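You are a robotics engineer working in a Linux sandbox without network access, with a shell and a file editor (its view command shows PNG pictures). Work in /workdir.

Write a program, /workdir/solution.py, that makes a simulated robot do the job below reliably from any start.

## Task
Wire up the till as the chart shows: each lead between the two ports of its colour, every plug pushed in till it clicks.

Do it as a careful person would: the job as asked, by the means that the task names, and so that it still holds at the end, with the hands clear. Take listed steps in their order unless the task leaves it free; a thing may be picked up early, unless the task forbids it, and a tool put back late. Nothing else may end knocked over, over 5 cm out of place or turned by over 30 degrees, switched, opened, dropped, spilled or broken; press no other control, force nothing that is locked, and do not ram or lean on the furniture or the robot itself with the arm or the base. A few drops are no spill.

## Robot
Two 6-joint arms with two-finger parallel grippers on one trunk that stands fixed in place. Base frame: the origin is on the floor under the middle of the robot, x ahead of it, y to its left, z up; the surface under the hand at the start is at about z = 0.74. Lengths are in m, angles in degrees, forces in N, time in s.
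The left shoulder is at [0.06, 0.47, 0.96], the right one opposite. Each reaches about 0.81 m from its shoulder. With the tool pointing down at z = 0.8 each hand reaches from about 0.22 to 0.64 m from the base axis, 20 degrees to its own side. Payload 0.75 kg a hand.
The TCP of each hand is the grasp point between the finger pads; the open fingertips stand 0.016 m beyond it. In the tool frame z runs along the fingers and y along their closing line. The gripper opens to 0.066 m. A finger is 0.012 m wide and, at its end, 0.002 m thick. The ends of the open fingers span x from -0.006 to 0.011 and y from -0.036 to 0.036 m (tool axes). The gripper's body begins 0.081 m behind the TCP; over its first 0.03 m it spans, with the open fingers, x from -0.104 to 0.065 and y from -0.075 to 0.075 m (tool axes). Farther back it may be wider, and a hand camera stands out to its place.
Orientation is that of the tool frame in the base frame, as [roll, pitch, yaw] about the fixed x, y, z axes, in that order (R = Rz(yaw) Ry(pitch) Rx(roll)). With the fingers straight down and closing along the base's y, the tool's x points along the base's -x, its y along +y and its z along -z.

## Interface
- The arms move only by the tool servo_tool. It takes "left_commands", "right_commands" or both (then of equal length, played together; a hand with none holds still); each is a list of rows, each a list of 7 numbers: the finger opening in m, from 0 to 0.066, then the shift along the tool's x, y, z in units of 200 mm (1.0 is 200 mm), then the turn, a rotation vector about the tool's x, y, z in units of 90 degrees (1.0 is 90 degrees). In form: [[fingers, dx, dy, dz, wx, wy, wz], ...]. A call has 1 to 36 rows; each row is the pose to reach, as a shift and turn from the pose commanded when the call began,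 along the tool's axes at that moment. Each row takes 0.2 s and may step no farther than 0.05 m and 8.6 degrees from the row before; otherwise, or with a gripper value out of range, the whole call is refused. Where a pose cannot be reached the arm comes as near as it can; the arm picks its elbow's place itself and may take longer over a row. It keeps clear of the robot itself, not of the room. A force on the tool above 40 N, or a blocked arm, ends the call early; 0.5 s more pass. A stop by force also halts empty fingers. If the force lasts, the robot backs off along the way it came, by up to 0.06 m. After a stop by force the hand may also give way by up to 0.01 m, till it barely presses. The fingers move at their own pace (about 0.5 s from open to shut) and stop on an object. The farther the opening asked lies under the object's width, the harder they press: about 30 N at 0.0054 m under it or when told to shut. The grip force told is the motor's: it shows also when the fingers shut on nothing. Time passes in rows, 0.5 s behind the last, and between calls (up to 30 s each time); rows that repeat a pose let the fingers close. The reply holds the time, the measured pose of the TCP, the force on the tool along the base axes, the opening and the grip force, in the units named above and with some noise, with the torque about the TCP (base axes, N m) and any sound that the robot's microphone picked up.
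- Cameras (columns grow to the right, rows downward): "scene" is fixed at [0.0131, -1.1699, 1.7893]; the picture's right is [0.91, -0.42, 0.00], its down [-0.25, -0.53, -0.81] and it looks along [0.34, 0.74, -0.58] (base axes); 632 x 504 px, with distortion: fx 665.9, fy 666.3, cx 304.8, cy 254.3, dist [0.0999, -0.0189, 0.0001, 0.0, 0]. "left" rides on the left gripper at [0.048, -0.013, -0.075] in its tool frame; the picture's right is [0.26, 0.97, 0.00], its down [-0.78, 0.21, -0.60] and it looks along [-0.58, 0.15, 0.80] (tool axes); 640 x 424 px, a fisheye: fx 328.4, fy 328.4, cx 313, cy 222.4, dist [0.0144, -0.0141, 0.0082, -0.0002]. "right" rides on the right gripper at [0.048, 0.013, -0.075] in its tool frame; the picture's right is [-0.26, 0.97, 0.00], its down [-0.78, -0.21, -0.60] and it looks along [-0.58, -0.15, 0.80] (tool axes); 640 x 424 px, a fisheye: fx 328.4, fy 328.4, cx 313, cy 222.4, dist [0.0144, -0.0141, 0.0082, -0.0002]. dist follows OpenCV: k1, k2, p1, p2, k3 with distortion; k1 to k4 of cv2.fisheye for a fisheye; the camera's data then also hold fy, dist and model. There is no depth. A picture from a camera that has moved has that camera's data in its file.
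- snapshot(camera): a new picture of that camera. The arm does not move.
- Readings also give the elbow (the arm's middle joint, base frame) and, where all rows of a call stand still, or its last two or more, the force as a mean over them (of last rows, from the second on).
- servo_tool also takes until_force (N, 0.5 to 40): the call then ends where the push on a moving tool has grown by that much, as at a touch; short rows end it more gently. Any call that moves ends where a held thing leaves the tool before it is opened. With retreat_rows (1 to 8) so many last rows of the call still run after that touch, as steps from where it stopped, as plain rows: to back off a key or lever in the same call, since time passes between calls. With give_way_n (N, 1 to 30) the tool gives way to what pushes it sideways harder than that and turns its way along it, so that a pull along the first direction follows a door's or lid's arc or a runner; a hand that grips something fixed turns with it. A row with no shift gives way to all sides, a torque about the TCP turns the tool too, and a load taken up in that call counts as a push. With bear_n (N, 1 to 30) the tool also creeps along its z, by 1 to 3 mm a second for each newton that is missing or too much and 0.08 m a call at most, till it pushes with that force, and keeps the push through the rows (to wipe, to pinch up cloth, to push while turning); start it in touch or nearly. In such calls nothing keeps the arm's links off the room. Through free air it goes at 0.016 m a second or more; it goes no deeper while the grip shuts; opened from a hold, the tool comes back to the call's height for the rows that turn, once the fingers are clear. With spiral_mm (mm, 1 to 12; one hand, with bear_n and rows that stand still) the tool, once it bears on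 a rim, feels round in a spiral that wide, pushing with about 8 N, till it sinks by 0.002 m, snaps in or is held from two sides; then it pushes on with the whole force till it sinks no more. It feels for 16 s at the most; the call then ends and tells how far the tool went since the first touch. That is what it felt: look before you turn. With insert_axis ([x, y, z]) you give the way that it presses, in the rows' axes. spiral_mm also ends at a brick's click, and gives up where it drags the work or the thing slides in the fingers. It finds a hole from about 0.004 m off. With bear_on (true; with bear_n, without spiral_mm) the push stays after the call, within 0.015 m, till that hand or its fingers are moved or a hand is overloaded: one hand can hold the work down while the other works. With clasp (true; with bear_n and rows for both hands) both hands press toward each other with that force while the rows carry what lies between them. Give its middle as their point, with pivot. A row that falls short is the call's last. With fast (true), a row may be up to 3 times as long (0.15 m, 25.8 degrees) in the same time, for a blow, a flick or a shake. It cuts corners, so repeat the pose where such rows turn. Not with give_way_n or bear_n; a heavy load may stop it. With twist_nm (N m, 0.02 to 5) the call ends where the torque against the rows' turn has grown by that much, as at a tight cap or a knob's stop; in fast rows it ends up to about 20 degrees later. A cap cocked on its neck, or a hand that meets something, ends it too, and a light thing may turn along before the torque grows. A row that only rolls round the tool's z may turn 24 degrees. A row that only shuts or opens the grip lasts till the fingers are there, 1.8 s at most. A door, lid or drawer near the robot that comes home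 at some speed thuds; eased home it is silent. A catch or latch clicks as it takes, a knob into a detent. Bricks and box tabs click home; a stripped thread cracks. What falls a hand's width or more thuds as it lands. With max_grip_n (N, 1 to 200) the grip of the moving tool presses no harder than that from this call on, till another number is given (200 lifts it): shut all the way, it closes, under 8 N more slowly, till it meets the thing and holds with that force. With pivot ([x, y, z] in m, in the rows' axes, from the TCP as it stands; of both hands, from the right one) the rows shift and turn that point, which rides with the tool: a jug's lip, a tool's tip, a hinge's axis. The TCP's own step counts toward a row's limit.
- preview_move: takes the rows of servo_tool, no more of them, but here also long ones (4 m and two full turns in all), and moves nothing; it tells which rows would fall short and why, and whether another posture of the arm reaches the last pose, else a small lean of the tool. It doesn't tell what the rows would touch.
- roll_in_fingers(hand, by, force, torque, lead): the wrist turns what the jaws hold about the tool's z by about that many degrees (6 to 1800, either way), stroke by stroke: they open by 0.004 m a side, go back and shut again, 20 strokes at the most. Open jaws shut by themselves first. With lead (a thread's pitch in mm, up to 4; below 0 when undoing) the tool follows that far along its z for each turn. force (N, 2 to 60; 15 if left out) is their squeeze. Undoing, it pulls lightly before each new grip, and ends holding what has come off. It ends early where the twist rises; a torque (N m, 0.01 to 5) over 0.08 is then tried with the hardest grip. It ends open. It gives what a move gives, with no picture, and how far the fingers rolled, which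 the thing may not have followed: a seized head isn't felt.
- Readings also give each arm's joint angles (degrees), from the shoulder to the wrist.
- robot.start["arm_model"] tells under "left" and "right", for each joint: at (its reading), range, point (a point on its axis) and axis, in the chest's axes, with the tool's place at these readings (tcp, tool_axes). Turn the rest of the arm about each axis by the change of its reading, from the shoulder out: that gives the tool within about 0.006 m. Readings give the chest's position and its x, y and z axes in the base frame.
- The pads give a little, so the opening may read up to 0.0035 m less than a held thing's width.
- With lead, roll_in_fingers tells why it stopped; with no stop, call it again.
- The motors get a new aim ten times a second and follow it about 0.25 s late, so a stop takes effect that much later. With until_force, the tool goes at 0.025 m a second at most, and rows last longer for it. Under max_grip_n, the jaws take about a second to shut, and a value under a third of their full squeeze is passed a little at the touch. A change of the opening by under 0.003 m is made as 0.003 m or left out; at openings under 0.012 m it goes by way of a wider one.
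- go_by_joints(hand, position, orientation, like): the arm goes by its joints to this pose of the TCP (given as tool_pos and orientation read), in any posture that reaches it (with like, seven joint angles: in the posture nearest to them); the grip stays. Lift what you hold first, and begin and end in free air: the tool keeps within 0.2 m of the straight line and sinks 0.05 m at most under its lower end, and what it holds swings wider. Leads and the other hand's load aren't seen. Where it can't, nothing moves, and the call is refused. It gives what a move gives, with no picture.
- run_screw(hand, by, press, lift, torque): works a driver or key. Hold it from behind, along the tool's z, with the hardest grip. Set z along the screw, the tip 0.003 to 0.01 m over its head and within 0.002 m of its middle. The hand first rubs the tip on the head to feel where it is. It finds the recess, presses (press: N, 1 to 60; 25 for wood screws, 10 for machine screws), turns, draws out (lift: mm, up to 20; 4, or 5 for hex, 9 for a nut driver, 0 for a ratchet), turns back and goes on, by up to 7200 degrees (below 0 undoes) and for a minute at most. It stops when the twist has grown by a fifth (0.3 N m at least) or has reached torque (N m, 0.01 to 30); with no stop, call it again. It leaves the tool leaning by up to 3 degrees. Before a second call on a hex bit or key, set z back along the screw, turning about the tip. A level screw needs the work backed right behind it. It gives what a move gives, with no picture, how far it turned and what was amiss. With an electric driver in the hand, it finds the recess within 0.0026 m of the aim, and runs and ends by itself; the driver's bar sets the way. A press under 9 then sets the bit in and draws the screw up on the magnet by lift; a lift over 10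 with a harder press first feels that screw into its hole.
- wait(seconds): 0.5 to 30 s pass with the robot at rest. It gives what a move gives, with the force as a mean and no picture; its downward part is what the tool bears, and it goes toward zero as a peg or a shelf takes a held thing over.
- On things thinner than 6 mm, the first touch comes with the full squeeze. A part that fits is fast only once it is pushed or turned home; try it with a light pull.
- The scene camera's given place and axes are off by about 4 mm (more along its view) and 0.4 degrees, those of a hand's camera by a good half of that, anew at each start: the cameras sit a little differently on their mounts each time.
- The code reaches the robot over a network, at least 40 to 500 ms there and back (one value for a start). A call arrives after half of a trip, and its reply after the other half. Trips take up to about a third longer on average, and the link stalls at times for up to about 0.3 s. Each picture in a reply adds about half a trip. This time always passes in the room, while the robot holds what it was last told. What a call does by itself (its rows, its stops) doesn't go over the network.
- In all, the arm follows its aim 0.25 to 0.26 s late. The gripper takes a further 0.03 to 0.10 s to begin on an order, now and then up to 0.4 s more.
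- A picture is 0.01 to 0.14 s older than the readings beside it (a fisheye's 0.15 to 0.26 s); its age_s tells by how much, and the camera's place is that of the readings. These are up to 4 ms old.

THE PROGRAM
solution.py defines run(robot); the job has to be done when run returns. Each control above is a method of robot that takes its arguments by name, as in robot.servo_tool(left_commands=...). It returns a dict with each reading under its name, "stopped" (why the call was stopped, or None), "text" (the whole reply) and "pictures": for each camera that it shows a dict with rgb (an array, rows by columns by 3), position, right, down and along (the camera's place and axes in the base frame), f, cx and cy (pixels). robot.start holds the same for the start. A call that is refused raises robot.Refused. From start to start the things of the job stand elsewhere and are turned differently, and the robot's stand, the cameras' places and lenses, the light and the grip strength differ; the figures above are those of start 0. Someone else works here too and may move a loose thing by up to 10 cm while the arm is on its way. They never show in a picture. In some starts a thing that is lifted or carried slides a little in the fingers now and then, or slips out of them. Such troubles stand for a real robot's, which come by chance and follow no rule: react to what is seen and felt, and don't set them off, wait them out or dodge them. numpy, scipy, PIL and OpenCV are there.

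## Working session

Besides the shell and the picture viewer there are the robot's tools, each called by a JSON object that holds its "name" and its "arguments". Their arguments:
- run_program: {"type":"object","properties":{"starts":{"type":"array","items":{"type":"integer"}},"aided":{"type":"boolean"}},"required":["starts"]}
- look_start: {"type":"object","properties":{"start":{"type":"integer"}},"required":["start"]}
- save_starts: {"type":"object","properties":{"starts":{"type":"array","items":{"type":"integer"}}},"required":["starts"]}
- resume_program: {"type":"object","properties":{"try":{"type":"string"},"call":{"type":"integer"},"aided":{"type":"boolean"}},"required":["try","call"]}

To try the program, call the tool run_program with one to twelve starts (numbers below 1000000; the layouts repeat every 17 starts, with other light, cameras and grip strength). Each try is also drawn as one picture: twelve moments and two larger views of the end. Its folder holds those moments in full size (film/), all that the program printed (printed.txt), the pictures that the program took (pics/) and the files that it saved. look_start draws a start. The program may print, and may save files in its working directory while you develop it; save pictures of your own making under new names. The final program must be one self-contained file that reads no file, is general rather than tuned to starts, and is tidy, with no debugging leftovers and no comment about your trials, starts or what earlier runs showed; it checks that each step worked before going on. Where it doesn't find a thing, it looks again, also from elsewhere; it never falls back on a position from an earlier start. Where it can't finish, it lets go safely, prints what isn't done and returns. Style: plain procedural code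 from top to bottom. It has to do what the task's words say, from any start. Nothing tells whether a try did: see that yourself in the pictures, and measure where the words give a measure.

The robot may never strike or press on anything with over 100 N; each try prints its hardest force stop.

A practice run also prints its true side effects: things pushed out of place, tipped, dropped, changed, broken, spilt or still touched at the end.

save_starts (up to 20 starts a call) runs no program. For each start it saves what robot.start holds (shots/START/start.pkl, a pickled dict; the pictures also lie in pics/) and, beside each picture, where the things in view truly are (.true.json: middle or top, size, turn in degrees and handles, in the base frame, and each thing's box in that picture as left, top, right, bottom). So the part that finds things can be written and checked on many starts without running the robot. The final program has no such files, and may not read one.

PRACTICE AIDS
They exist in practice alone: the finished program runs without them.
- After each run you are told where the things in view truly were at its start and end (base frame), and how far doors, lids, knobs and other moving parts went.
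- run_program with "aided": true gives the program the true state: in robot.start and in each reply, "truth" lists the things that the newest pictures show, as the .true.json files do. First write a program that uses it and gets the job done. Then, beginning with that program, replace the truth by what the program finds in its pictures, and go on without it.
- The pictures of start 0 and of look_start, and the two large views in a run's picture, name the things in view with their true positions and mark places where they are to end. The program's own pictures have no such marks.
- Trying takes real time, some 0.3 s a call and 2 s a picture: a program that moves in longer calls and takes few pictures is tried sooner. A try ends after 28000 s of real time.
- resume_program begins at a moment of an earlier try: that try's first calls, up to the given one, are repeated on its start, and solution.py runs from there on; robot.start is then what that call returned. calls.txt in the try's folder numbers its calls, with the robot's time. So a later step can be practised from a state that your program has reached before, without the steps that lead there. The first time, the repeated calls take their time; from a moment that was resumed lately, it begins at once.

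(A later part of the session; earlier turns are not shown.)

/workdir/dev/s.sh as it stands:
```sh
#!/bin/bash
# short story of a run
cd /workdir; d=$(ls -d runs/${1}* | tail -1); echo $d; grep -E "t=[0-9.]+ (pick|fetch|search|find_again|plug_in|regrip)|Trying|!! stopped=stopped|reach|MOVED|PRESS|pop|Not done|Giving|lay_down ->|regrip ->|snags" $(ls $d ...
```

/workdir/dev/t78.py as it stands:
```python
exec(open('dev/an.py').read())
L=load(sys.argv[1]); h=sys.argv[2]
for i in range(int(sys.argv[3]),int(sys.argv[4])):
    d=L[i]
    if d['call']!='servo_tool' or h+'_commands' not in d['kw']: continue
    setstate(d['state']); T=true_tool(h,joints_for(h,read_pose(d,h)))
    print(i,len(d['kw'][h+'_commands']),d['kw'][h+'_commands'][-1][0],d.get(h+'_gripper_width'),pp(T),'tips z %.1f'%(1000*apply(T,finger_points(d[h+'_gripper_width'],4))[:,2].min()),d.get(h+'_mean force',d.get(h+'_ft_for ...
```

```bash
cd /workdir; sed -n 261,500p src/f_act.py
```

```text
        hand = hand_over(robot, hand)
        view = look(robot, hand)
    else:
        plug = sight(robot, hand, plug, 20)
        view = lift(robot, plug, grip, (0.003, 2 * BODY[colour][1] + 0.005))
        forget(plug)
    MISSES.pop()
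    judge_load(view)
    return hand


def let_go(robot, hand, opening):
    """Opens the fingers, draws them back and looks at what they have left."""
    ease_off(robot, hand)
    ARM[hand]["load"] = None
    set_fingers(robot, hand, opening)
    draw_back(robot, hand, 0.065)
    view = look(robot, hand)
    take_in(view)
    return view


def lower_load(robot, hand, rest):
    go_straight(robot, hand, shifted(rest, (0, 0, 0.005)), step=0.012)
    set_down(robot, hand, shifted(rest, (0, 0, 0.001)))


def lay_down(robot, hand):
    """Lays the held plug on the table, where it is easy to take to its port."""
    arm = ARM[hand]
    take_turn(robot, hand)
    rest = choose_rest(hand)
    travel(robot, hand, shifted(rest, (0, 0, 0.045)))
    try:
        lower_load(robot, hand, rest)
    finally:
        let_go(robot, hand, max(arm["width"], 2 * BODY[arm["load"]["colour"]][1]) + 0.012)


def regrip(robot, rest, grip):
    """Sets the held plug on the table and shifts the fingers on it. They open so little that it cannot spring away."""
    hand = grip["hand"]
    arm = ARM[hand]
    travel(robot, hand, shifted(rest, (0, 0, 0.045)))
    lower_load(robot, hand, rest)
    ease_off(robot, hand)
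    colour, pose = arm["load"]["colour"], true_tool(hand) @ arm["load"]["pose"]
    plug = {"colour": colour, "on_side": False, "pose": lying_plug(colour, *pose[:2, 3], heading(pose), False)}
    arm["load"] = None
    set_fingers(robot, hand, grip_opening(plug, grip))
    judge_load(lift(robot, plug, grip, (0.003, 2 * BODY[colour][1] + 0.005), run_in=0.005))


def fetch(robot, colour):
    """Takes a lead by its cord near the loose end, and draws a plug that is hidden or hard to take into the open."""
    hands = HANDS
    for _ in range(2):
        stretch, grip, along = choose_stretch(colour, hands)
        hands = hand, = [grip["hand"]]
        take_turn(robot, hand)
        ARM[hand]["opening"] = PEEK
        travel(robot, hand, backed(grasp_pose(stretch, grip), 0.07))
        take_in(look(robot, hand))
    MISSES.append((stretch["pose"], grip))
    seen = [other for other in cord_stretches(colour, apply(stretch["pose"], np.array([0.1, 0, 0])))
            if gap(other["pose"], stretch["pose"]) < 0.012]
    if not seen:
        raise RuntimeError(f"the {colour} cord is not where it was")
    stretch = min(seen, key=lambda other: gap(other["pose"], stretch["pose"]))
    pose = grasp_pose(stretch, grip)
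    goal = shifted(pose, choose_pull(hand, stretch, pose, along))
    ARM[hand]["opening"] = grip_opening(stretch, grip)
    lift(robot, stretch, grip, CORD_WIDTHS)
    LOOSE[colour].clear()
    try:
        go_straight(robot, hand, shifted(goal, (0, 0, 0.055)), shifted(goal, (0, 0, 0.008)), step=0.012)
    finally:
        let_go(robot, hand, 0.03)


def ports_in_reach(hand):
    """The empty ports that the held plug can go into, held as it is; the one it is meant for comes first."""
    load = ARM[hand]["load"]
    shallow = apply(inverse(load["pose"]), finger_points(0, 4))[:, 2].min() > 0.002
    if not load["firm"] or load["on_side"] or shallow or load["pose"][0, 0] > -0.55 or load["pose"][2, 0] < 0.05:
        return []
    ports = [port for port in empty_ports(load["colour"]) if port_room(hand, port, load["pose"]) > -1
             and (port is load["port"] or spare_cord(load["colour"], seated(port)) > 0)]
    return sorted(ports, key=lambda port: port is not load["port"])


def held_tip(hand):
    """Where the held plug's tip is in the tool's frame."""
    load = ARM[hand]["load"]
    return apply(load["pose"], np.array([BODY[load["colour"]][0] + TIP[load["colour"]], 0, 0]))


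def tip_in_port(hand, port):
    return apply(inverse(port_pose(port)) @ true_tool(hand), held_tip(hand))


def line_up(robot, hand, port, off):
    """Brings the plug up before the port, measuring both anew on the way. False if it has to be taken anew."""
    load = ARM[hand]["load"]
    travel(robot, hand, tool_at_port(port, load["pose"], -0.062, off + [0, 0.008]))
    for depth, above in ((-0.042, 0.004), (-0.026, 0.002)):
        go_straight(robot, hand, tool_at_port(port, load["pose"], depth, off + [0, above]), step=0.008)
        view = look(robot, hand)
        load["firm"] = check_load(view)
        if not any(other is port for other in ports_in_reach(hand)):
            return False
        if not check_port(view, port):
            port["lost"] = True
            raise RuntimeError(f"the {port['colour']} port of the {port['device']} is not where it was")
    return True


def creep(robot, hand, port, shift):
    """Moves the aim by a shift along the port's axes.
    The shoulder and the elbow have much play, so they only ever turn the way that leads into the port."""
    arm, axes = ARM[hand], port_pose(port)[:3, :3]
    step, inward = (readings_for(hand, shifted(true_tool(hand), axes @ s)) - arm["joints"] for s in (shift, [0.001, 0, 0]))
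    way = np.r_[np.sign(step[0]) if abs(step[0]) > 0.05 * RAD else arm["way"][0], np.sign(inward[1:3]), arm["way"][3:]]
    step[1:3] *= step[1:3] * way[1:3] > 0
    step += 0.6 * (way != arm["way"]) * way * (LAG[1] - LAG[0])
    arm["way"] = way
    step_aim(robot, hand, step)


def touch(robot, hand, port, off):
    """Creeps along the port's axis by sight till the tip meets something."""
    arm = ARM[hand]
    free = [arm["force"]]
    while len(free) < 15 and (tip := tip_in_port(hand, port))[0] < -0.004:
        creep(robot, hand, port, [np.clip(-0.4 * tip[0], 0.002, 0.005), *0.6 * (off - tip[1:])])
        free.append(arm["force"])
    for _ in range(14):
        tip = tip_in_port(hand, port)
        if (np.median(free[-4:], axis=0) - arm["force"]) @ port_pose(port)[:3, 0] > 1.2 or tip[0] > 0.005:
            return
        creep(robot, hand, port, [0.001, *0.4 * (off - tip[1:])])


def clicked():
    """Whether a plug has been heard to snap home, and not to pop out again."""
    sounds = " ".join(HEARD)
    return sounds.rfind("snap") > sounds.rfind("pop")


def press(robot, hand, port, wiggle, rises, spare=0.0, way=0.022):
    """Works the plug in with a wiggle, which takes much less force than a plain push, and for this way (m) at the most.
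    Round by round the push grows by these rises (N), or else by what is spare while the plug makes little headway.
    True if the plug has entered but is not home yet."""
    arm, inward = ARM[hand], port_pose(port)[:3, 0]
    first = depth = tip_in_port(hand, port)[0]
    moved = sag = 0.0
    for count, rise in enumerate(rises):
        extra = min(1.2, spare) if moved < 0.0005 and not rise else 0.0
        spare -= extra
        sag, sagged = max(0, -0.0015 - tip_in_port(hand, port)[2]), sag
        shift = inward * moved + [0, 0, 2.3 * sag - 2 * sagged]
        step = readings_for(hand, shifted(true_tool(hand), shift)) - arm["joints"]
        step += (rise + extra) * inward @ jacobian(hand, held_tip(hand)) / STIFFNESS
        aim = pose_for(hand, joints_for(hand, arm["aim"]) + step)
        send(robot, hand, [aim @ frame(turn=rot_z(angle)) for angle in wiggle] + [aim] * 2)
        moved = max(0, tip_in_port(hand, port)[0] - depth)
        depth += moved
        entered = depth > 0.005 or depth - first > 0.003
        if clicked() or depth - first > way or count >= 4 and not entered:
            break
    return entered and not clicked()


def press_home(robot, hand, port):
    """Presses till the click. The printer is light, so for a hard push the other hand holds it down, if there is room for that."""
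    helper, light = other_hand(hand), port["device"] == "printer"
    hold = choose_hold(helper) if light else None
    if hold is None:
        wide = light and port["tries"] % 2 == 0
        press(robot, hand, port, WIDE_WIGGLE if wide else WIGGLE, (3, 2) + (0,) * 22, DEVICES[port["device"]]["push"] - 5,
              0.027 if wide else TIP[port["colour"]] + 0.007)
    elif press(robot, hand, port, WIGGLE, (3, 2, 0, 0, 0), way=TIP[port["colour"]]):
        ARM[helper]["opening"] = 0.004
        travel(robot, helper, shifted(hold, (0, 0, 0.04)))
        try:
            go_straight(robot, helper, shifted(hold, (0, 0, -0.004)), step=0.008)
            step_aim(robot, helper, np.array([0, 0, -14]) @ jacobian(helper, PAD) / STIFFNESS)
            press(robot, hand, port, FINE_WIGGLE, (4, 4, 2, 2, 0, 2, 0, 0), way=0.012)
            ease_off(robot, hand)
        finally:
            ease_off(robot, helper)
            go_straight(robot, helper, shifted(hold, (0, 0, 0.04)))
            take_turn(robot, hand)


def pull_out(robot, hand, port):
    here, outward = true_tool(hand), -port_pose(port)[:3, 0]
    angles = np.tile(WIGGLE, 2 if tip_in_port(hand, port)[0] > 0.005 else 0)
    wiggles = [shifted(here, outward * 0.0003 * k) @ frame(turn=rot_z(angle)) for k, angle in enumerate(angles)]
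    go_straight(robot, hand, *wiggles, shifted(here, outward * 0.04), step=0.005)


def plug_in(robot, hand, port):
    """Puts the held plug into the port, or backs away with it if that fails."""
    off = np.array(AIM_OFFSETS[port["tries"] % len(AIM_OFFSETS)])
    if not line_up(robot, hand, port, off):
        return
    port["tries"] += 1
    HEARD.clear()
    touch(robot, hand, port, off)
    try:
        press_home(robot, hand, port)
    except RuntimeError as trouble:
        print(f"The push was cut short: {trouble}.")
    ease_off(robot, hand)
    if clicked():
        port["wired"] = True
        let_go(robot, hand, ARM[hand]["width"] + 0.011)
    else:
        pull_out(robot, hand, port)


def deliver(robot, hand):
    """Takes the held plug to a port, with a better grip first if it needs one."""
    for _ in range(5):
        if not ARM[hand]["load"]:
            return
        if ports := ports_in_reach(hand):
            plug_in(robot, hand, ports[0])
        elif by_body(hand)[0] and (way := choose_regrip(hand)):
            regrip(robot, *way)
        else:
            return
```

```bash
cd /workdir; ls runs/079_start34 runs/079_start34/film; cat dev/v.py; sed -n '/\[342\]/,$p' runs/079_start34/trace.txt | cut -c1-220 | head -220
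```

```text
runs/079_start34:
calls.txt
film
film.png
log.pkl
pics
printed.txt
solution.py
trace.txt

runs/079_start34/film:
00_0s.png
01_36s.png
02_90s.png
03_134s.png
04_204s.png
05_258s.png
06_367s.png
07_456s.png
08_636s.png
09_887s.png
10_985s.png
11_1103s.png
# view logged pictures: dev/v.py RUN i j k ...
exec(open('dev/an.py').read())
L=load(sys.argv[1]); ims=[]
for i in map(int,sys.argv[2:]):
    while not L[i]['pictures']: i+=1
    v,rgb=getview(L,i); rgb=np.uint8(255*(rgb/255.)**0.75)
    im=draw(v,rgb,[p for ps in LOOSE.values() for p in ps],[port_pose(p) for p in PORTS if p['device'] in FACES and apply(inverse(v['camera']),port_pose(p)[:3,3])[2]>0.02])
    cv2.putText(im,f'{i} {v["hand"]}',(5,20),0,0.7,(255,255,255),2); ims.append(im)
sheet(ims,c=min(len(ims),2 if len(ims)<=4 else 3))
[342]    plug_in -> True
[342] t=778.1 pick red [391.8 194.  748.3] [   3.5    6.6 -101.1] left t30 l0 REV a-4 s14 -> None 5.0
[344]    sight -> red [390.6 195.  746.7] [   0.3    0.1 -100. ] rim 0.051 [([0.478, 0.15, 0.784], -91.0, 92), ([0.387, 0.196, 0.746], 170.0, 90)]
[347]    sight -> red [390.6 194.4 747.2] [ -1.6   0.2 -99.7] rim 0.055 [([0.478, 0.15, 0.784], -91.0, 92), ([0.387, 0.196, 0.746], 170.0, 90)]
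[355]    check_load -> False [-6.1  0.  18.8] tilt -166.3 side False firm False w 0.0042
[355]    pick -> left [-6.1  0.  18.8] tilt -166.3 side False firm False w 0.0042
[355] t=799.9 lay_down [-6.1  0.  18.8] tilt -166.3 side False firm False w 0.0042
[355]    choose_rest -> [350.  80. 747.] [ 0.  0. 60.]
Trying again: the left fingers do not get down to the table.
[362] t=818.5 search red
[366] t=829.1 pick red [410.7 171.9 746.4] [  -0.4   -1.2 -101.4] left t0 l20 a-4 s8 -> None 5.7
[368]    sight -> red [409.5 171.2 747.6] [  -1.1    0.4 -100.1] rim 0.073 [([0.46, 0.13, 0.784], -79.0, 92), ([0.406, 0.175, 0.746], 40.0, 90)]
[370]    sight -> red [409.5 171.2 747.4] [  -1.3    0.5 -100.1] rim 0.076 [([0.46, 0.13, 0.784], -79.0, 92), ([0.406, 0.175, 0.746], 23.0, 90)]
Trying again: the left fingers do not get down to the table.
[373] t=845.3 pick red [409.5 171.2 747.4] [  -1.3    0.5 -100.1] left t0 l30 a-22 s8 -> None 7.8
[375]    sight -> red [417.4 168.2 747.5] [ -0.2   0.5 -98.7] rim 0.070 [([0.46, 0.13, 0.784], -80.0, 92), ([0.414, 0.172, 0.746], 80.0, 90)]
[378]    sight -> red [417.3 168.7 747.5] [ -1.9 -10.3 -98.9] rim 0.070 [([0.46, 0.13, 0.784], -80.0, 92), ([0.414, 0.172, 0.746], 33.0, 90)]
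   [379] !! stopped=stopped in row 6 (left hand): the force on the tool passed its limit at 46 N (the readings are from after the stop); the commanded pose is now the measured one heard=None ['stopped in row 6 (left hand
Trying again: the left arm was held up.
[381] t=866.7 pick red [417.4 168.2 747.5] [ -0.2   0.5 -98.7] left t-20 l30 a3 s8 -> None 8.5
[383]    sight -> red [416.4 172.7 746.7] [ -2.3   0.  -85.2] rim 0.075 [([0.46, 0.131, 0.784], -82.0, 92), ([0.412, 0.176, 0.746], 149.0, 90)]
[386]    sight -> red [416.3 171.6 746. ] [  1.9   1.3 -89.1] rim 0.075 [([0.46, 0.131, 0.784], -83.0, 92), ([0.41, 0.175, 0.746], 12.0, 90)]
Trying again: the fingers did not shut on the red lead alone.
[394] t=898.6 fetch red
[394]    choose_stretch -> red [442.1 214.9 745.5] [  0.    0.  -68.7] left t15 l10 a-22 s14 -> None 6.0 along 0.050
[396]    choose_stretch -> red [430.8 203.7 745.5] [  0.    0.  -58.7] left t15 l0 a-22 s14 -> None 5.3 along 0.044
[398]    choose_pull -> [-0.06  0.06  0.  ] from [420.3 229.2 756.5] [180.   15.  116.5]
   [409] !! stopped=None heard=pop []
[410]    fetch -> ['red [407.2 249.8 747.1] [  2.9  -1.5 -47.3]']
Trying again: the red lead had to be moved first.
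[410] t=928.3 pick red [407.2 249.8 747.1] [  2.9  -1.5 -47.3] left t10 l0 a-22 s8 -> None 6.4
[412]    sight -> red [406.9 250.1 747.4] [  1.1  -1.2 -47.7] rim 0.080 [([0.419, 0.221, 0.746], -107.0, 90), ([0.402, 0.254, 0.747], 43.0, 90)]
[414]    sight -> red [406.7 250.5 748. ] [  2.3  -0.8 -47.7] rim 0.082 [([0.419, 0.221, 0.746], -107.0, 90), ([0.402, 0.254, 0.747], 43.0, 90)]
[420]    check_load -> True [-22.4   0.6  13.1] tilt -4.0 side False firm False w 0.0113
[420]    pick -> left [-22.4   0.6  13.1] tilt -4.0 side False firm True w 0.0113
[420] t=943.6 lay_down [-22.4   0.6  13.1] tilt -4.0 side False firm True w 0.0113
[420]    choose_rest -> [330.   0. 747.] [0. 0. 0.]
[429]    lay_down -> ['red [318.6  -2.  751.1] [-19.9   3.2 -34.7]']
[429] t=959.5 pick red [318.6  -2.  751.1] [-19.9   3.2 -34.7] right t20 l0 a-9 s14 -> till 1.0
[432]    sight -> red [317.5  -0.5 753. ] [-35.7   2.4 -35.7] rim 0.079 [([0.429, 0.21, 0.748], -77.0, 90), ([0.316, 0.001, 0.749], 55.0, 90)]
[434]    sight -> red [317.8   0.3 753.5] [ 12.2   3.3 -35. ] rim 0.047 [([0.429, 0.21, 0.748], -77.0, 90), ([0.316, 0.001, 0.749], 55.0, 90)]
[440]    check_load -> True [-5.7  1.5  5.8] tilt 27.0 side False firm False w 0.017
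[440]    pick -> right [-5.7  1.5  5.8] tilt 27.0 side False firm False w 0.017
[440] t=981.5 lay_down [-5.7  1.5  5.8] tilt 27.0 side False firm False w 0.017
[440]    choose_rest -> [ 350.  -100.   755.8] [  0.   0. -40.]
[447]    lay_down -> ['red [334.6 -77.  750. ] [  0.7  -7.8 -61.6]']
[447] t=992.8 pick red [334.6 -77.  750. ] [  0.7  -7.8 -61.6] right t25 l0 a-4 s14 -> till 0.0
[449]    sight -> red [335.  -77.4 749.6] [ -0.   -6.5 -63.2] rim 0.079 [([0.407, 0.172, 0.748], -79.0, 90), ([0.332, -0.073, 0.749], 118.0, 101)]
[451]    sight -> red [334.5 -76.8 750.1] [ -2.   -7.8 -63.5] rim 0.076 [([0.407, 0.172, 0.748], -79.0, 90), ([0.332, -0.073, 0.749], 118.0, 101)]
[457]    check_load -> True [-1.2 -0.3 11.4] tilt 13.1 side False firm False w 0.012
[457]    pick -> right [-1.2 -0.3 11.4] tilt 13.1 side False firm True w 0.012
[457] t=1004.8 plug_in right till red room 12
[460]    check_load -> True [-1.2 -0.3 11.6] tilt 12.0 side False firm True w 0.012
[460]    check_port -> True [521.8 -88.  785.9] [0.  0.  0.9] tip [-40.1   0.9   5.7]
[462]    check_load -> True [-1.1 -0.3 11.4] tilt 12.4 side False firm True w 0.012
[462]    check_port -> True [522.  -88.2 786.1] [0.  0.  0.7] tip [-27.3   0.4   2.7]
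[473]    TOUCH till red right 1.3,0.3,-0.4(1.3) => False
   [476] !! stopped=None heard=snap []
[476]    PRESS till red right 5.1(-0) 8.8(-1) 11.9(-1) [11.9  0.5 -0.5] [-12. -16.  -2.] 6 => True
          TRUE depth 9.0 y -1.0 z 0.785 plug yaw 41.0 tilt 90 dev [0.619, -0.083] 0.0
[482]    plug_in -> True
[500]    inspect -> [True, True, True, True, True, True, True, True]
```

```bash
cd /workdir; python dev/t78.py 079_start34 left 342 366 | cut -c1-200; python dev/v.py 079_start34 344 347 352 355 361 368
```

```text
343 19 0.045 0.0449 [383.2 160.6 817.6] [-179.8   29.9 -101.1] tips z 799.6 [2.43, -2.41, 2.67] 
345 6 0.027 0.0269 [386.2 167.4 826.9] [-179.6   15.2  -99.5] tips z 809.2 [9.68, -11.8, -3.55] 
346 5 0.027 0.027 [387.1 180.7 778. ] [ 179.8   15.  -100.2] tips z 760.4 [0.1, -1.12, 3.82] 
348 6 0.027 0.0276 [391.6 182.  765.6] [-179.4   14.6  -99.8] tips z 747.9 [1.67, -2.65, 7.12] 
349 3 0.027 0.0276 [392.2 181.9 763.1] [-179.3   14.5  -99.7] tips z 745.4 [4.0, -6.26, 11.19] 
350 3 0.027 0.0276 [392.1 182.2 762.3] [-179.1   14.3  -99.5] tips z 744.6 [4.84, -7.73, 15.05] 
351 2 0.027 0.0272 [392.5 181.9 762.5] [-179.    14.3  -99.5] tips z 744.8 [0.6, -2.5, 9.7] 
352 5 0.0 0.0046 [399.3 182.3 764.4] [-178.1   13.8  -99.3] tips z 746.8 [4.08, -1.15, 6.49] 
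354 5 0.0 0.0042 [397.7 180.2 815.4] [-178.8   13.9  -99.6] tips z 797.9 [-1.84, 2.12, -7.07] 
356 36 0.0 0.0021 [371.3 112.3 831.9] [-175.9    8.    86.8] tips z 814.8 [8.3, 3.4, 0.5] 
357 9 0.0 0.0021 [366.7  97.4 810.2] [179.1  12.9  60.5] tips z 792.8 [8.21, 0.67, 3.28] 
358 6 0.0 0.0022 [369.2  95.8 775.7] [178.8  13.4  61.2] tips z 758.2 [11.46, 2.78, 7.39] 
359 2 0.0 0.0021 [370.6  99.9 773.5] [179.2  13.8  62.4] tips z 756.0 [8.5, -1.8, 6.9] 
360 5 0.025 0.0255 [366.6  99.4 770.5] [179.9  13.8  62.4] tips z 753.0 [3.3, 1.7, 4.42] 
361 6 0.025 0.0251 [369.1 114.5 828.1] [-178.3   14.8   63.2] tips z 810.2 [-2.48, 1.18, -6.64] 
363 22 0.03 0.0302 [327.6 136.6 900.8] [-179.    -0.4  151.2] tips z 884.5 [9.22, -10.24, -2.56] 
365 14 0.03 0.0302 [300.  151.4 899.5] [179.9  24.8 179.9] tips z 881.6 [5.18, -10.67, -2.12] 
```

View /workdir/out/a.png

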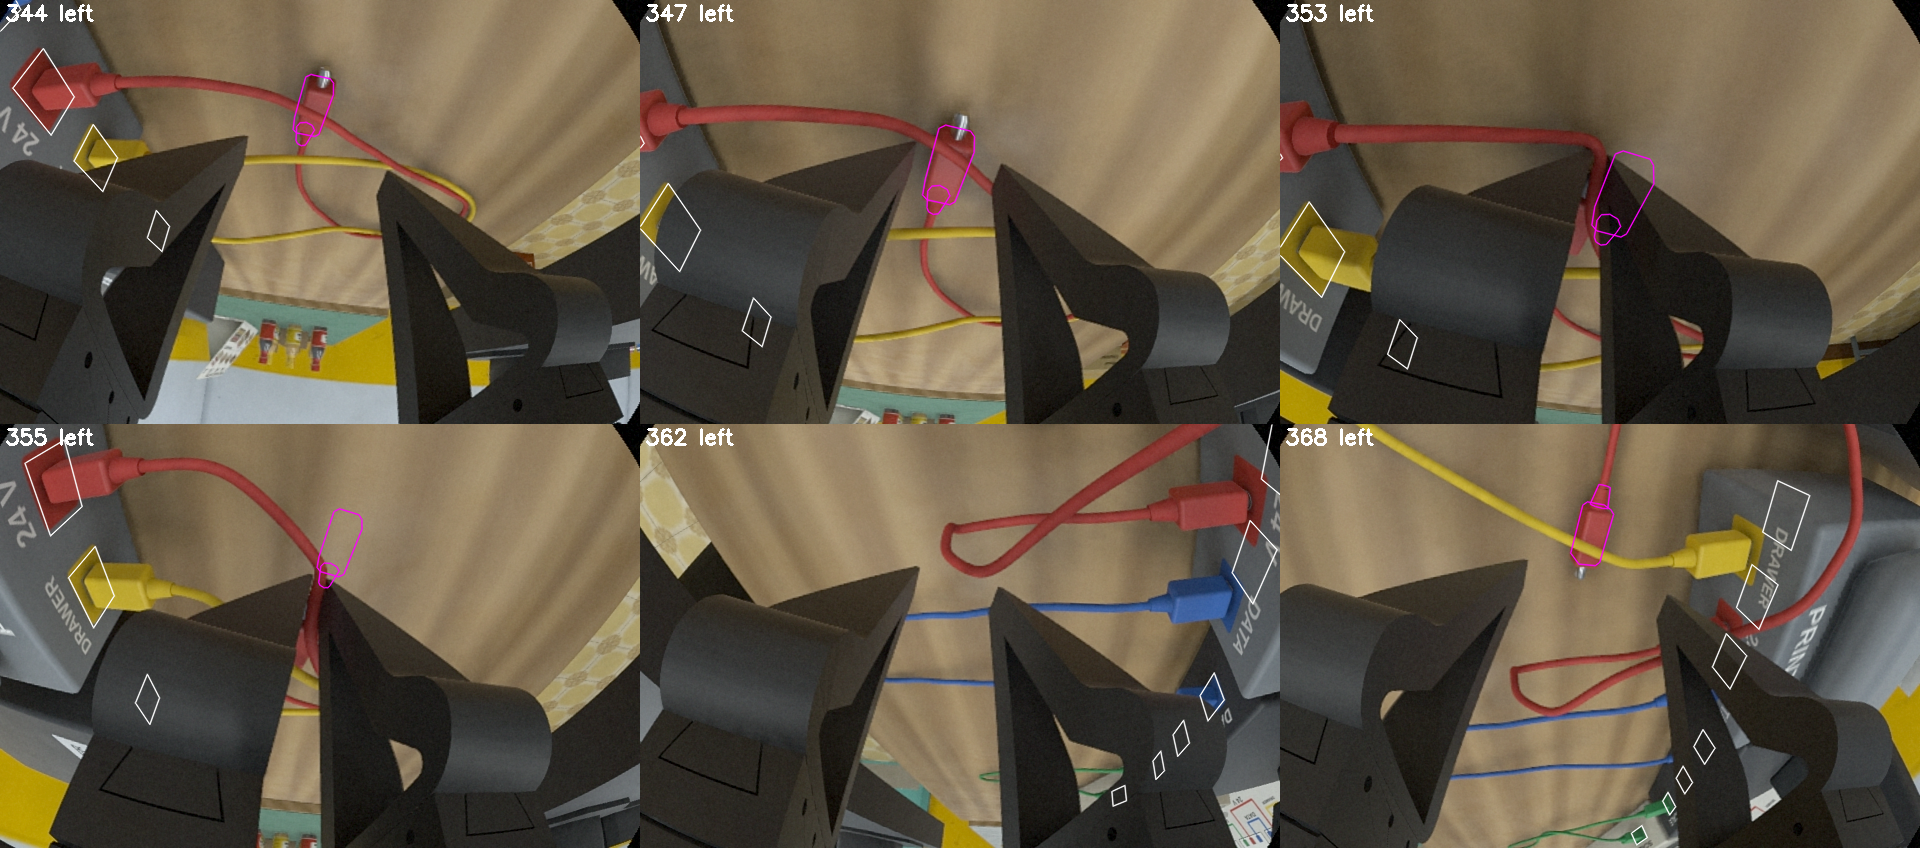

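```bash
cd /workdir; dev/s.sh 079_start33 0 999 190 | head -150
```

```text
runs/079_start33
[26] find_snags -> {'yellow': [(array([0.5125, 0.2927, 0.742 ]), np.float64(0.06770715208721281))]}
[26] pick green [476.6 -60. 745.9] [0.3 -1.8 94.3] right t20 l-20 a-4 s8 -> scale 1.5
[37] regrip [-0.7 -0. 22.7] tilt 12.1 side False firm True w 0.0205 at [417.1 -24.2 747. ] [0. -0. 99.4] right t25 l0 a-4 s4 -> scale 0.0
[49] regrip -> [-2.6 0.5 6.1] tilt 35.1 side False firm True w 0.0202
[49] plug_in right scale green room 9
[70] PRESS scale green right 3.2(-1) 5.6(-2) 8.2(-2) 10.6(-2) 12.7(-2) 14.7(-2) 17.1(-1) [17.1 0.4 -1.1] [-2. -3. 1.] 6 => False
[75] plug_in right scale green room 8
[94] PRESS scale green right 0.5(-3) 0.5(-3) 0.9(-3) 1.2(-3) 1.7(-2) [1.7 -2.7 -2.2] [2. -3. 4.] 9 => False
[97] plug_in right scale green room 8
[116] PRESS scale green right 4.0(-1) 6.7(-1) 10.0(-0) 12.6(0) [12.6 0.1 0. ] [-3. -4. 1.] 6 => True
[122] pick yellow [501.5 190.8 746.4] [-0.7 -2. -100.1] left t15 l20 a3 s8 -> cash drawer 3.1
[133] plug_in left cash drawer yellow room 23
[144] lay_down -> ['yellow SIDE [408. 310.8 751.8] [65.2 -0.6 -38.9]', 'yellow [453.4 197.3 746.5] [2.3 13.1 -97.7]', 'red [310.2 68.5 746.4] [1.5 -1.4 70.8]', 'red [357.1 55.8 747.6] [0.5 -
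[144] pick green [428.4 -69.6 744.5] [8.8 5.3 96.1] right t15 l0 a-4 s14 -> till 0.7
  X the green plug is not where it was.
[147] search green
[149] pick green [423.3 -204.5 746.2] [-0.8 -1.3 72.8] right t25 l0 a-4 s14 -> till 0.0
[159] plug_in right till green room 27
[178] PRESS till green right 3.9(-0) 5.5(-1) 7.8(-1) 9.3(-1) [9.3 0.1 -1.2] [-4. -9. -0.] 5 => True
[184] pick yellow [453.4 197.3 746.5] [2.3 13.1 -97.7] left t15 l0 a-4 s14 -> cash drawer 0.2
[198] plug_in left cash drawer yellow room 21
[220] PRESS cash drawer yellow left 5.9(-0) 8.8(-0) 11.6(-0) 14.4(0) [14.4 0.6 0.3] [1. 2. -2.] 13 => True
[226] pick red [310.2 68.5 746.4] [1.5 -1.4 70.8] left t25 l0 a-4 s14 -> printer 0.0
[241] plug_in left printer red room 21
[259] PRESS printer red left 4.4(0) 6.5(-0) 8.9(-0) [8.9 0.4 -0.4] [-1. 6. -2.] 12 => True
[265] pick red [357.1 55.7 748.1] [0.4 1. -106.4] right t-20 l0 a-4 s14 -> till 2.8
[276] regrip [-1.4 1. 8.6] tilt -18.0 side False firm True w 0.0118 at [282.4 -17.9 747.8] [0. 0. -87.] right t20 l0 a-4 s4 -> till 0.0
[286] regrip -> [-2.7 0.7 11.5] tilt 19.1 side False firm True w 0.0122
[286] plug_in right till red room 16
[306] PRESS till red right 5.2(-1) 7.3(-1) 9.6(-1) 11.5(-1) [11.5 0.1 -1.3] [-0. -6. 1.] 11 => True
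[312] pick blue [367.6 -43.6 746.1] [-1.6 -0.4 66.8] right t25 l0 a-4 s14 -> till 0.4
[322] plug_in right till blue room 4
[339] PRESS till blue right 3.2(-1) 6.5(-1) 8.9(-1) [8.9 0.3 -1.3] [-12. -24. -2.] 9 => True
[345] pick blue [322.1 -22.5 745.9] [11. -1. 68.5] left t15 l-10 a-4 s14 -> printer 1.1
  X the blue plug is not where it was.
[348] pick blue [328.7 8.4 746. ] [5.1 -0.6 42. ] left t25 l0 a-4 s14 -> printer 0.0
[359] plug_in left printer blue room 14
[386] PRESS printer blue left 4.1(0) 5.5(0) 7.2(-0) 8.3(-1) 9.0(-1) 9.4(-1) 10.3(-1) 11.6(-2) 13.5(-2) 15.2(-1) [15.2 -1.5 -1.3] [2. 6. 1.] 16 => True
[392] pick yellow SIDE [408. 310.8 751.8] [65.2 -0.6 -38.9] left t-20 l20 a-9 s8 -> None 6.2
[411] lay_down -> []
[411] search yellow
[423] pick yellow SIDE [476.9 252.5 747.2] [112.7 -1.4 -51.9] left t-10 l30 a-4 s8 -> None 6.4
  X the left fingers do not get down to the table.
[442] search yellow
[448] pick yellow SIDE [434.4 239.4 747. ] [115.9 -0.9 -82.8] left t-10 l0 a-9 s14 -> None 5.0
[466] lay_down -> ['yellow [439.5 244.5 747.5] [6.6 -11.3 -79.1]']
[466] pick yellow [439.5 244.5 747.5] [6.6 -11.3 -79.1] left t15 l10 a3 s14 -> printer 1.4
[486] lay_down -> ['yellow SIDE [412.8 270.3 750.2] [70.3 -10. -80.4]']
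[486] pick yellow SIDE [412.8 270.3 750.2] [70.3 -10. -80.4] left t0 l0 a-4 s14 -> None 4.0
[508] lay_down -> []
[508] search yellow
[511] pick yellow [468.4 325.1 746.5] [0.6 0.8 115.5] left t-10 l-30 a3 s8 -> None 7.3
[533] lay_down -> []
[533] search yellow
[535] pick yellow [382.6 325.6 749. ] [8.1 2. 128.2] left t15 l0 a-4 s14 -> printer 0.4
[556] lay_down -> []
[556] search yellow
[560] pick yellow SIDE [452.2 284.5 747.5] [99.3 0.8 -49.6] left t30 l0 a-4 s8 -> None 5.9
[581] lay_down -> []
[581] search yellow
[583] pick yellow [419. 229.8 749.1] [-6. -1.9 -166.9] left t15 l0 a3 s14 -> printer 0.7
[595] regrip [5.4 -0.1 11. ] tilt 13.5 side False firm True w 0.016 at [407.3 250.1 747. ] [0. 0. -165.2] left t20 l0 a-4 s4 -> printer 0.0
[608] regrip -> [-0.8 -0. 13. ] tilt 22.1 side False firm True w 0.016
[608] plug_in left printer yellow room 24
[652] PRESS printer yellow left 3.1(-1) 4.4(-2) 4.8(-2) 5.3(-2) 6.4(-1) 7.1(-2) 8.1(-1) 8.8(-1) 10.5(-1) 11.9(0) 13.2(0) 13.9(1) 14.6(0) 15.2(0) 16.0(0) 16.8(0) 17.6(1) 18.2(1) 18.5(0) 19.3(
[657] plug_in left printer yellow room 22
[662] regrip [2.1 0.2 24.4] tilt 54.0 side False firm False w 0.0163 at [505.5 207.6 747. ] [-0. 0. 4.2] left t25 l0 a-4 s4 -> printer 0.0
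  X the left fingers do not get down to the table.
[674] lay_down -> []
[674] search yellow
[678] pick yellow SIDE [449.5 275.5 747. ] [83.2 -0.2 29. ] left t10 l0 a-4 s14 -> None 4.2
[698] lay_down -> ['yellow SIDE [433.5 208.7 750. ] [89.9 0.7 -74. ]']
[698] pick yellow SIDE [433.5 208.7 750. ] [89.9 0.7 -74. ] left t0 l0 a-4 s14 -> None 4.0
[717] lay_down -> []
[717] search yellow
[719] pick yellow SIDE [442.4 180.3 748.3] [103.3 0.4 -78.8] left t0 l0 a-4 s14 -> None 4.0
[736] lay_down -> []
[736] search yellow
[738] pick yellow [428.9 215.1 742.3] [-29.8 5.4 -84.3] left t25 l0 a-4 s14 -> printer 0.0
[756] lay_down -> ['yellow SIDE [405.9 221.5 751.6] [117.6 -1.7 -92. ]']
[756] pick yellow SIDE [405.9 221.5 751.6] [117.6 -1.7 -92. ] left t0 l0 a-4 s14 -> None 4.0
[780] lay_down -> []
[780] search yellow
[782] pick yellow [409. 291.6 748.3] [0.5 1.4 -30.4] left t15 l0 a-4 s14 -> printer 0.4
[800] lay_down -> []
[800] search yellow
[806] pick yellow SIDE [457.9 202.4 747.9] [90.5 -0.1 -37.2] left t25 l-10 a-4 s8 -> None 5.7
[828] lay_down -> []
[828] search yellow
[830] pick yellow [405.5 196.2 748.1] [-8.7 1. -77. ] left t25 l0 a-4 s14 -> printer 0.0
[842] plug_in left printer yellow room 23
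[864] PRESS printer yellow left 5.8(-0) 10.9(1) 16.4(3) 22.8(3) 28.0(3) [28. 1. 3.] [-2. 6. -3.] 10 => False
[869] plug_in left printer yellow room 23
  X the yellow port of the printer is not where it was.
 [873] !! stopped=stopped in row 12 (left hand): the arm was blocked; the commanded pose is now the measured one heard=None ['stopped in row 12 (left hand): the arm was blocked; the commande
  X the left arm was held up.
 [875] !! stopped=stopped in row 5 (left hand): the force on the tool passed its limit at 51 N (the readings are from after the stop); the commanded pose is now the measured one heard=None [
  X the left arm was held up.
[879] find_again printer[546.8 185.8 786.2] [0. 0. 3.3]
 [890] !! stopped=stopped in row 8 (left hand): the force on the tool passed its limit at 42 N (the readings are from after the stop); the commanded pose is now the measured one heard=None [
  X the left arm was held up.
[890] find_again printer[546.8 185.8 786.2] [0. 0. 3.3]
 [895] !! stopped=stopped in row 7 (left hand): the force on the tool passed its limit at 44 N (the readings are from after the stop); the commanded pose is now the measured one heard=None [
  X the left arm was held up.
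[895] find_again printer[546.8 185.8 786.2] [0. 0. 3.3]
```

```bash
cd /workdir; sed -n '/\[122\] t=/,/\[226\] t=/p' runs/079_start33/trace.txt | cut -c1-260; echo ......; sed -n '/\[583\] t=/,/\[678\] t=/p' runs/079_start33/trace.txt | cut -c1-460; python dev/v.py 079_start33 124 133 135 143 186 394 410 414 425
```

```text
[122] t=326.9 pick yellow [501.5 190.8 746.4] [  -0.7   -2.  -100.1] left t15 l20 a3 s8 -> cash drawer 3.1
[125]    sight -> yellow [500.3 190.4 748.6] [  0.1   1.6 -97.5] rim 0.089 [([0.452, 0.193, 0.746], 171.0, 90), ([0.499, 0.185, 0.746], 171.0, 90)]
[127]    sight -> yellow [500.7 190.4 748.4] [  0.8   1.2 -97.8] rim 0.087 [([0.452, 0.193, 0.746], 171.0, 90), ([0.499, 0.185, 0.746], 171.0, 90)]
[133]    check_load -> True [ 2.  -0.1 19.2] tilt 14.8 side False firm False w 0.016
[133]    pick -> left [ 2.  -0.1 19.2] tilt 14.8 side False firm True w 0.016
[133] t=346.9 plug_in left cash drawer yellow room 23
[136]    check_load -> True [-0.8  0.  18.8] tilt -15.6 side False firm True w 0.016
[136]    plug_in -> False
[136] t=354.7 lay_down [-0.8  0.  18.8] tilt -15.6 side False firm True w 0.016
[136]    choose_rest -> [410. 320. 747.] [-0.  0. 60.]
[144]    lay_down -> ['yellow SIDE [408.  310.8 751.8] [ 65.2  -0.6 -38.9]', 'yellow [453.4 197.3 746.5] [  2.3  13.1 -97.7]', 'red [310.2  68.5 746.4] [ 1.5 -1.4 70.8]', 'red [357.1  55.8 747.6] [   0.5   -2.5 -106.8]', 'blue [367.6 -43.6 746.1] [-1.6 -0.4 66
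[144] t=369.3 pick green [428.4 -69.6 744.5] [ 8.8  5.3 96.1] right t15 l0 a-4 s14 -> till 0.7
Trying again: the green plug is not where it was.
[147] t=380.0 search green
[149] t=384.8 pick green [ 423.3 -204.5  746.2] [-0.8 -1.3 72.8] right t25 l0 a-4 s14 -> till 0.0
[151]    sight -> green [ 423.1 -203.2  746.6] [ 0.3 -0.6 71.8] rim 0.089 [([0.419, -0.207, 0.746], -18.0, 90), ([0.509, -0.286, 0.784], -90.0, 94)]
[153]    sight -> green [ 422.5 -203.5  747.1] [-0.1 -0.8 71.9] rim 0.086 [([0.419, -0.207, 0.746], -18.0, 90), ([0.509, -0.286, 0.784], -90.0, 94)]
[159]    check_load -> True [-1.   0.5 12.9] tilt 23.8 side False firm False w 0.0198
[159]    pick -> right [-1.   0.5 12.9] tilt 23.8 side False firm True w 0.0198
[159] t=399.9 plug_in right till green room 27
[162]    check_load -> True [-1.   0.5 12.8] tilt 23.4 side False firm True w 0.0198
[162]    check_port -> True [ 511. -153.  786.] [ 0.   0.  -1.3] tip [-40.5   2.1   4.2]
[164]    check_load -> True [-0.9  0.6 12.6] tilt 23.8 side False firm True w 0.0198
[164]    check_port -> True [ 510.8 -153.   785.8] [ 0.   0.  -1.2] tip [-25.9   0.    1.6]
[174]    TOUCH till green right 1.4,0.2,-0.0(1.5) => False
   [178] !! stopped=None heard=snap []
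[178]    PRESS till green right 3.9(-0) 5.5(-1) 7.8(-1) 9.3(-1) [ 9.3  0.1 -1.2] [-4. -9. -0.] 5 => True
          TRUE depth 8.9 y -0.1 z 0.785 plug yaw -2.0 tilt 90 dev [0.61, -0.089] -2.0
[184]    plug_in -> True
[184] t=457.9 pick yellow [453.4 197.3 746.5] [  2.3  13.1 -97.7] left t15 l0 a-4 s14 -> cash drawer 0.2
[187]    sight -> yellow [453.6 196.4 747.1] [  0.2   0.3 -98.2] rim 0.088 [([0.452, 0.193, 0.746], 171.0, 90), ([0.409, 0.307, 0.75], -129.0, 90)]
[189]    sight -> yellow [453.4 196.5 747.2] [  0.2  -0.5 -98.4] rim 0.085 [([0.452, 0.193, 0.746], 171.0, 90), ([0.409, 0.307, 0.75], -129.0, 90)]
[198]    check_load -> True [ 0.3 -0.1 12.9] tilt 15.3 side False firm False w 0.016
[198]    pick -> left [ 0.3 -0.1 12.9] tilt 15.3 side False firm True w 0.016
[198] t=481.0 plug_in left cash drawer yellow room 21
[201]    check_load -> True [ 0.5 -0.1 12.7] tilt 15.0 side False firm True w 0.016
[201]    check_port -> True [518.1 287.2 786.3] [0. 0. 4.] tip [-42.6  -1.2   4.3]
[203]    check_load -> True [ 0.5 -0.1 12.5] tilt 14.8 side False firm True w 0.016
[203]    check_port -> True [517.8 287.1 786.4] [0.  0.  3.6] tip [-25.9  -0.5   1.9]
[216]    TOUCH cash drawer yellow left 2.3,-0.2,-0.3(2.5) => False
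   [220] !! stopped=None heard=snap []
[220]    PRESS cash drawer yellow left 5.9(-0) 8.8(-0) 11.6(-0) 14.4(0) [14.4  0.6  0.3] [ 1.  2. -2.] 13 => True
          TRUE depth 12.2 y 0.7 z 0.786 plug yaw 4.0 tilt 90 dev [0.653, 0.378] 4.0
[226]    plug_in -> True
[226] t=541.4 pick red [310.2  68.5 746.4] [ 1.5 -1.4 70.8] left t25 l0 a-4 s14 -> printer 0.0
......
[583] t=1274.8 pick yellow [419.  229.8 749.1] [  -6.    -1.9 -166.9] left t15 l0 a3 s14 -> printer 0.7
[586]    sight -> yellow [421.  229.1 749.3] [  -4.4    2.3 -165.5] rim 0.083 [([0.503, 0.281, 0.786], -83.0, 89), ([0.418, 0.227, 0.747], -76.0, 90)]
[588]    sight -> yellow [420.9 229.2 748.8] [  -4.7    1.5 -165.5] rim 0.081 [([0.503, 0.281, 0.786], -83.0, 89), ([0.418, 0.227, 0.747], -76.0, 90)]
[595]    check_load -> True [ 5.4 -0.1 11. ] tilt 13.5 side False firm False w 0.016
[595]    pick -> left [ 5.4 -0.1 11. ] tilt 13.5 side False firm True w 0.016
[595] t=1294.4 regrip [ 5.4 -0.1 11. ] tilt 13.5 side False firm True w 0.016 at [407.3 250.1 747. ] [   0.     0.  -165.2] left t20 l0 a-4 s4 -> printer 0.0
[608]    check_load -> True [-0.8 -0.  13. ] tilt 22.1 side False firm False w 0.016
[608]    regrip -> [-0.8 -0.  13. ] tilt 22.1 side False firm True w 0.016
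[608] t=1310.5 plug_in left printer yellow room 24
[612]    check_load -> True [-0.8 -0.1 13. ] tilt 12.2 side False firm True w 0.016
[612]    check_port -> True [543.8 188.7 785.9] [0.  0.  2.8] tip [-46.2   2.2   8.5]
[614]    check_load -> True [-0.7 -0.1 12.7] tilt 12.6 side False firm True w 0.016
[614]    check_port -> True [544.  188.5 786. ] [0.  0.  3.6] tip [-28.5  -3.9   0.8]
[628]    TOUCH printer yellow left 2.3,0.2,-0.2(3.5) => False
[652]    PRESS printer yellow left 3.1(-1) 4.4(-2) 4.8(-2) 5.3(-2) 6.4(-1) 7.1(-2) 8.1(-1) 8.8(-1) 10.5(-1) 11.9(0) 13.2(0) 13.9(1) 14.6(0) 15.2(0) 16.0(0) 16.8(0) 17.6(1) 18.2(1) 18.5(0) 19.3(0) 20.0(0) 20.6(-1) 20.9(-1) 21.4(-1) [21.4 -1.7 -1.3] [-4. 13.  1.] 8 => False
          TRUE depth 1.7 y 0.1 z 0.781 plug yaw 183.0 tilt 100 dev [0.639, 0.14] 4.0
[657]    plug_in -> False
[657] t=1540.1 plug_in left printer yellow room 22
[660]    check_load -> True [ 2.1  0.2 24.4] tilt 54.0 side False firm True w 0.0163
[660]    check_port -> True [546.7 185.8 786. ] [0.  0.  3.9] tip [-57.6  -3.4 -24.5]
[662]    check_load -> False [ 2.1  0.2 24.4] tilt 54.0 side False firm True w 0.0163
[662]    plug_in -> False
[662] t=1547.3 regrip [ 2.1  0.2 24.4] tilt 54.0 side False firm False w 0.0163 at [505.5 207.6 747. ] [-0.   0.   4.2] left t25 l0 a-4 s4 -> printer 0.0
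Trying again: the left fingers do not get down to the table.
[667] t=1555.4 lay_down [ 2.1  0.2 24.4] tilt 54.0 side False firm False w 0.016
[667]    choose_rest -> [470. 280. 747.] [-0.  0. 40.]
[674]    lay_down -> []
[674] t=1565.8 search yellow
[678] t=1575.1 pick yellow SIDE [449.5 275.5 747. ] [83.2 -0.2 29. ] left t10 l0 a-4 s14 -> None 4.2
```

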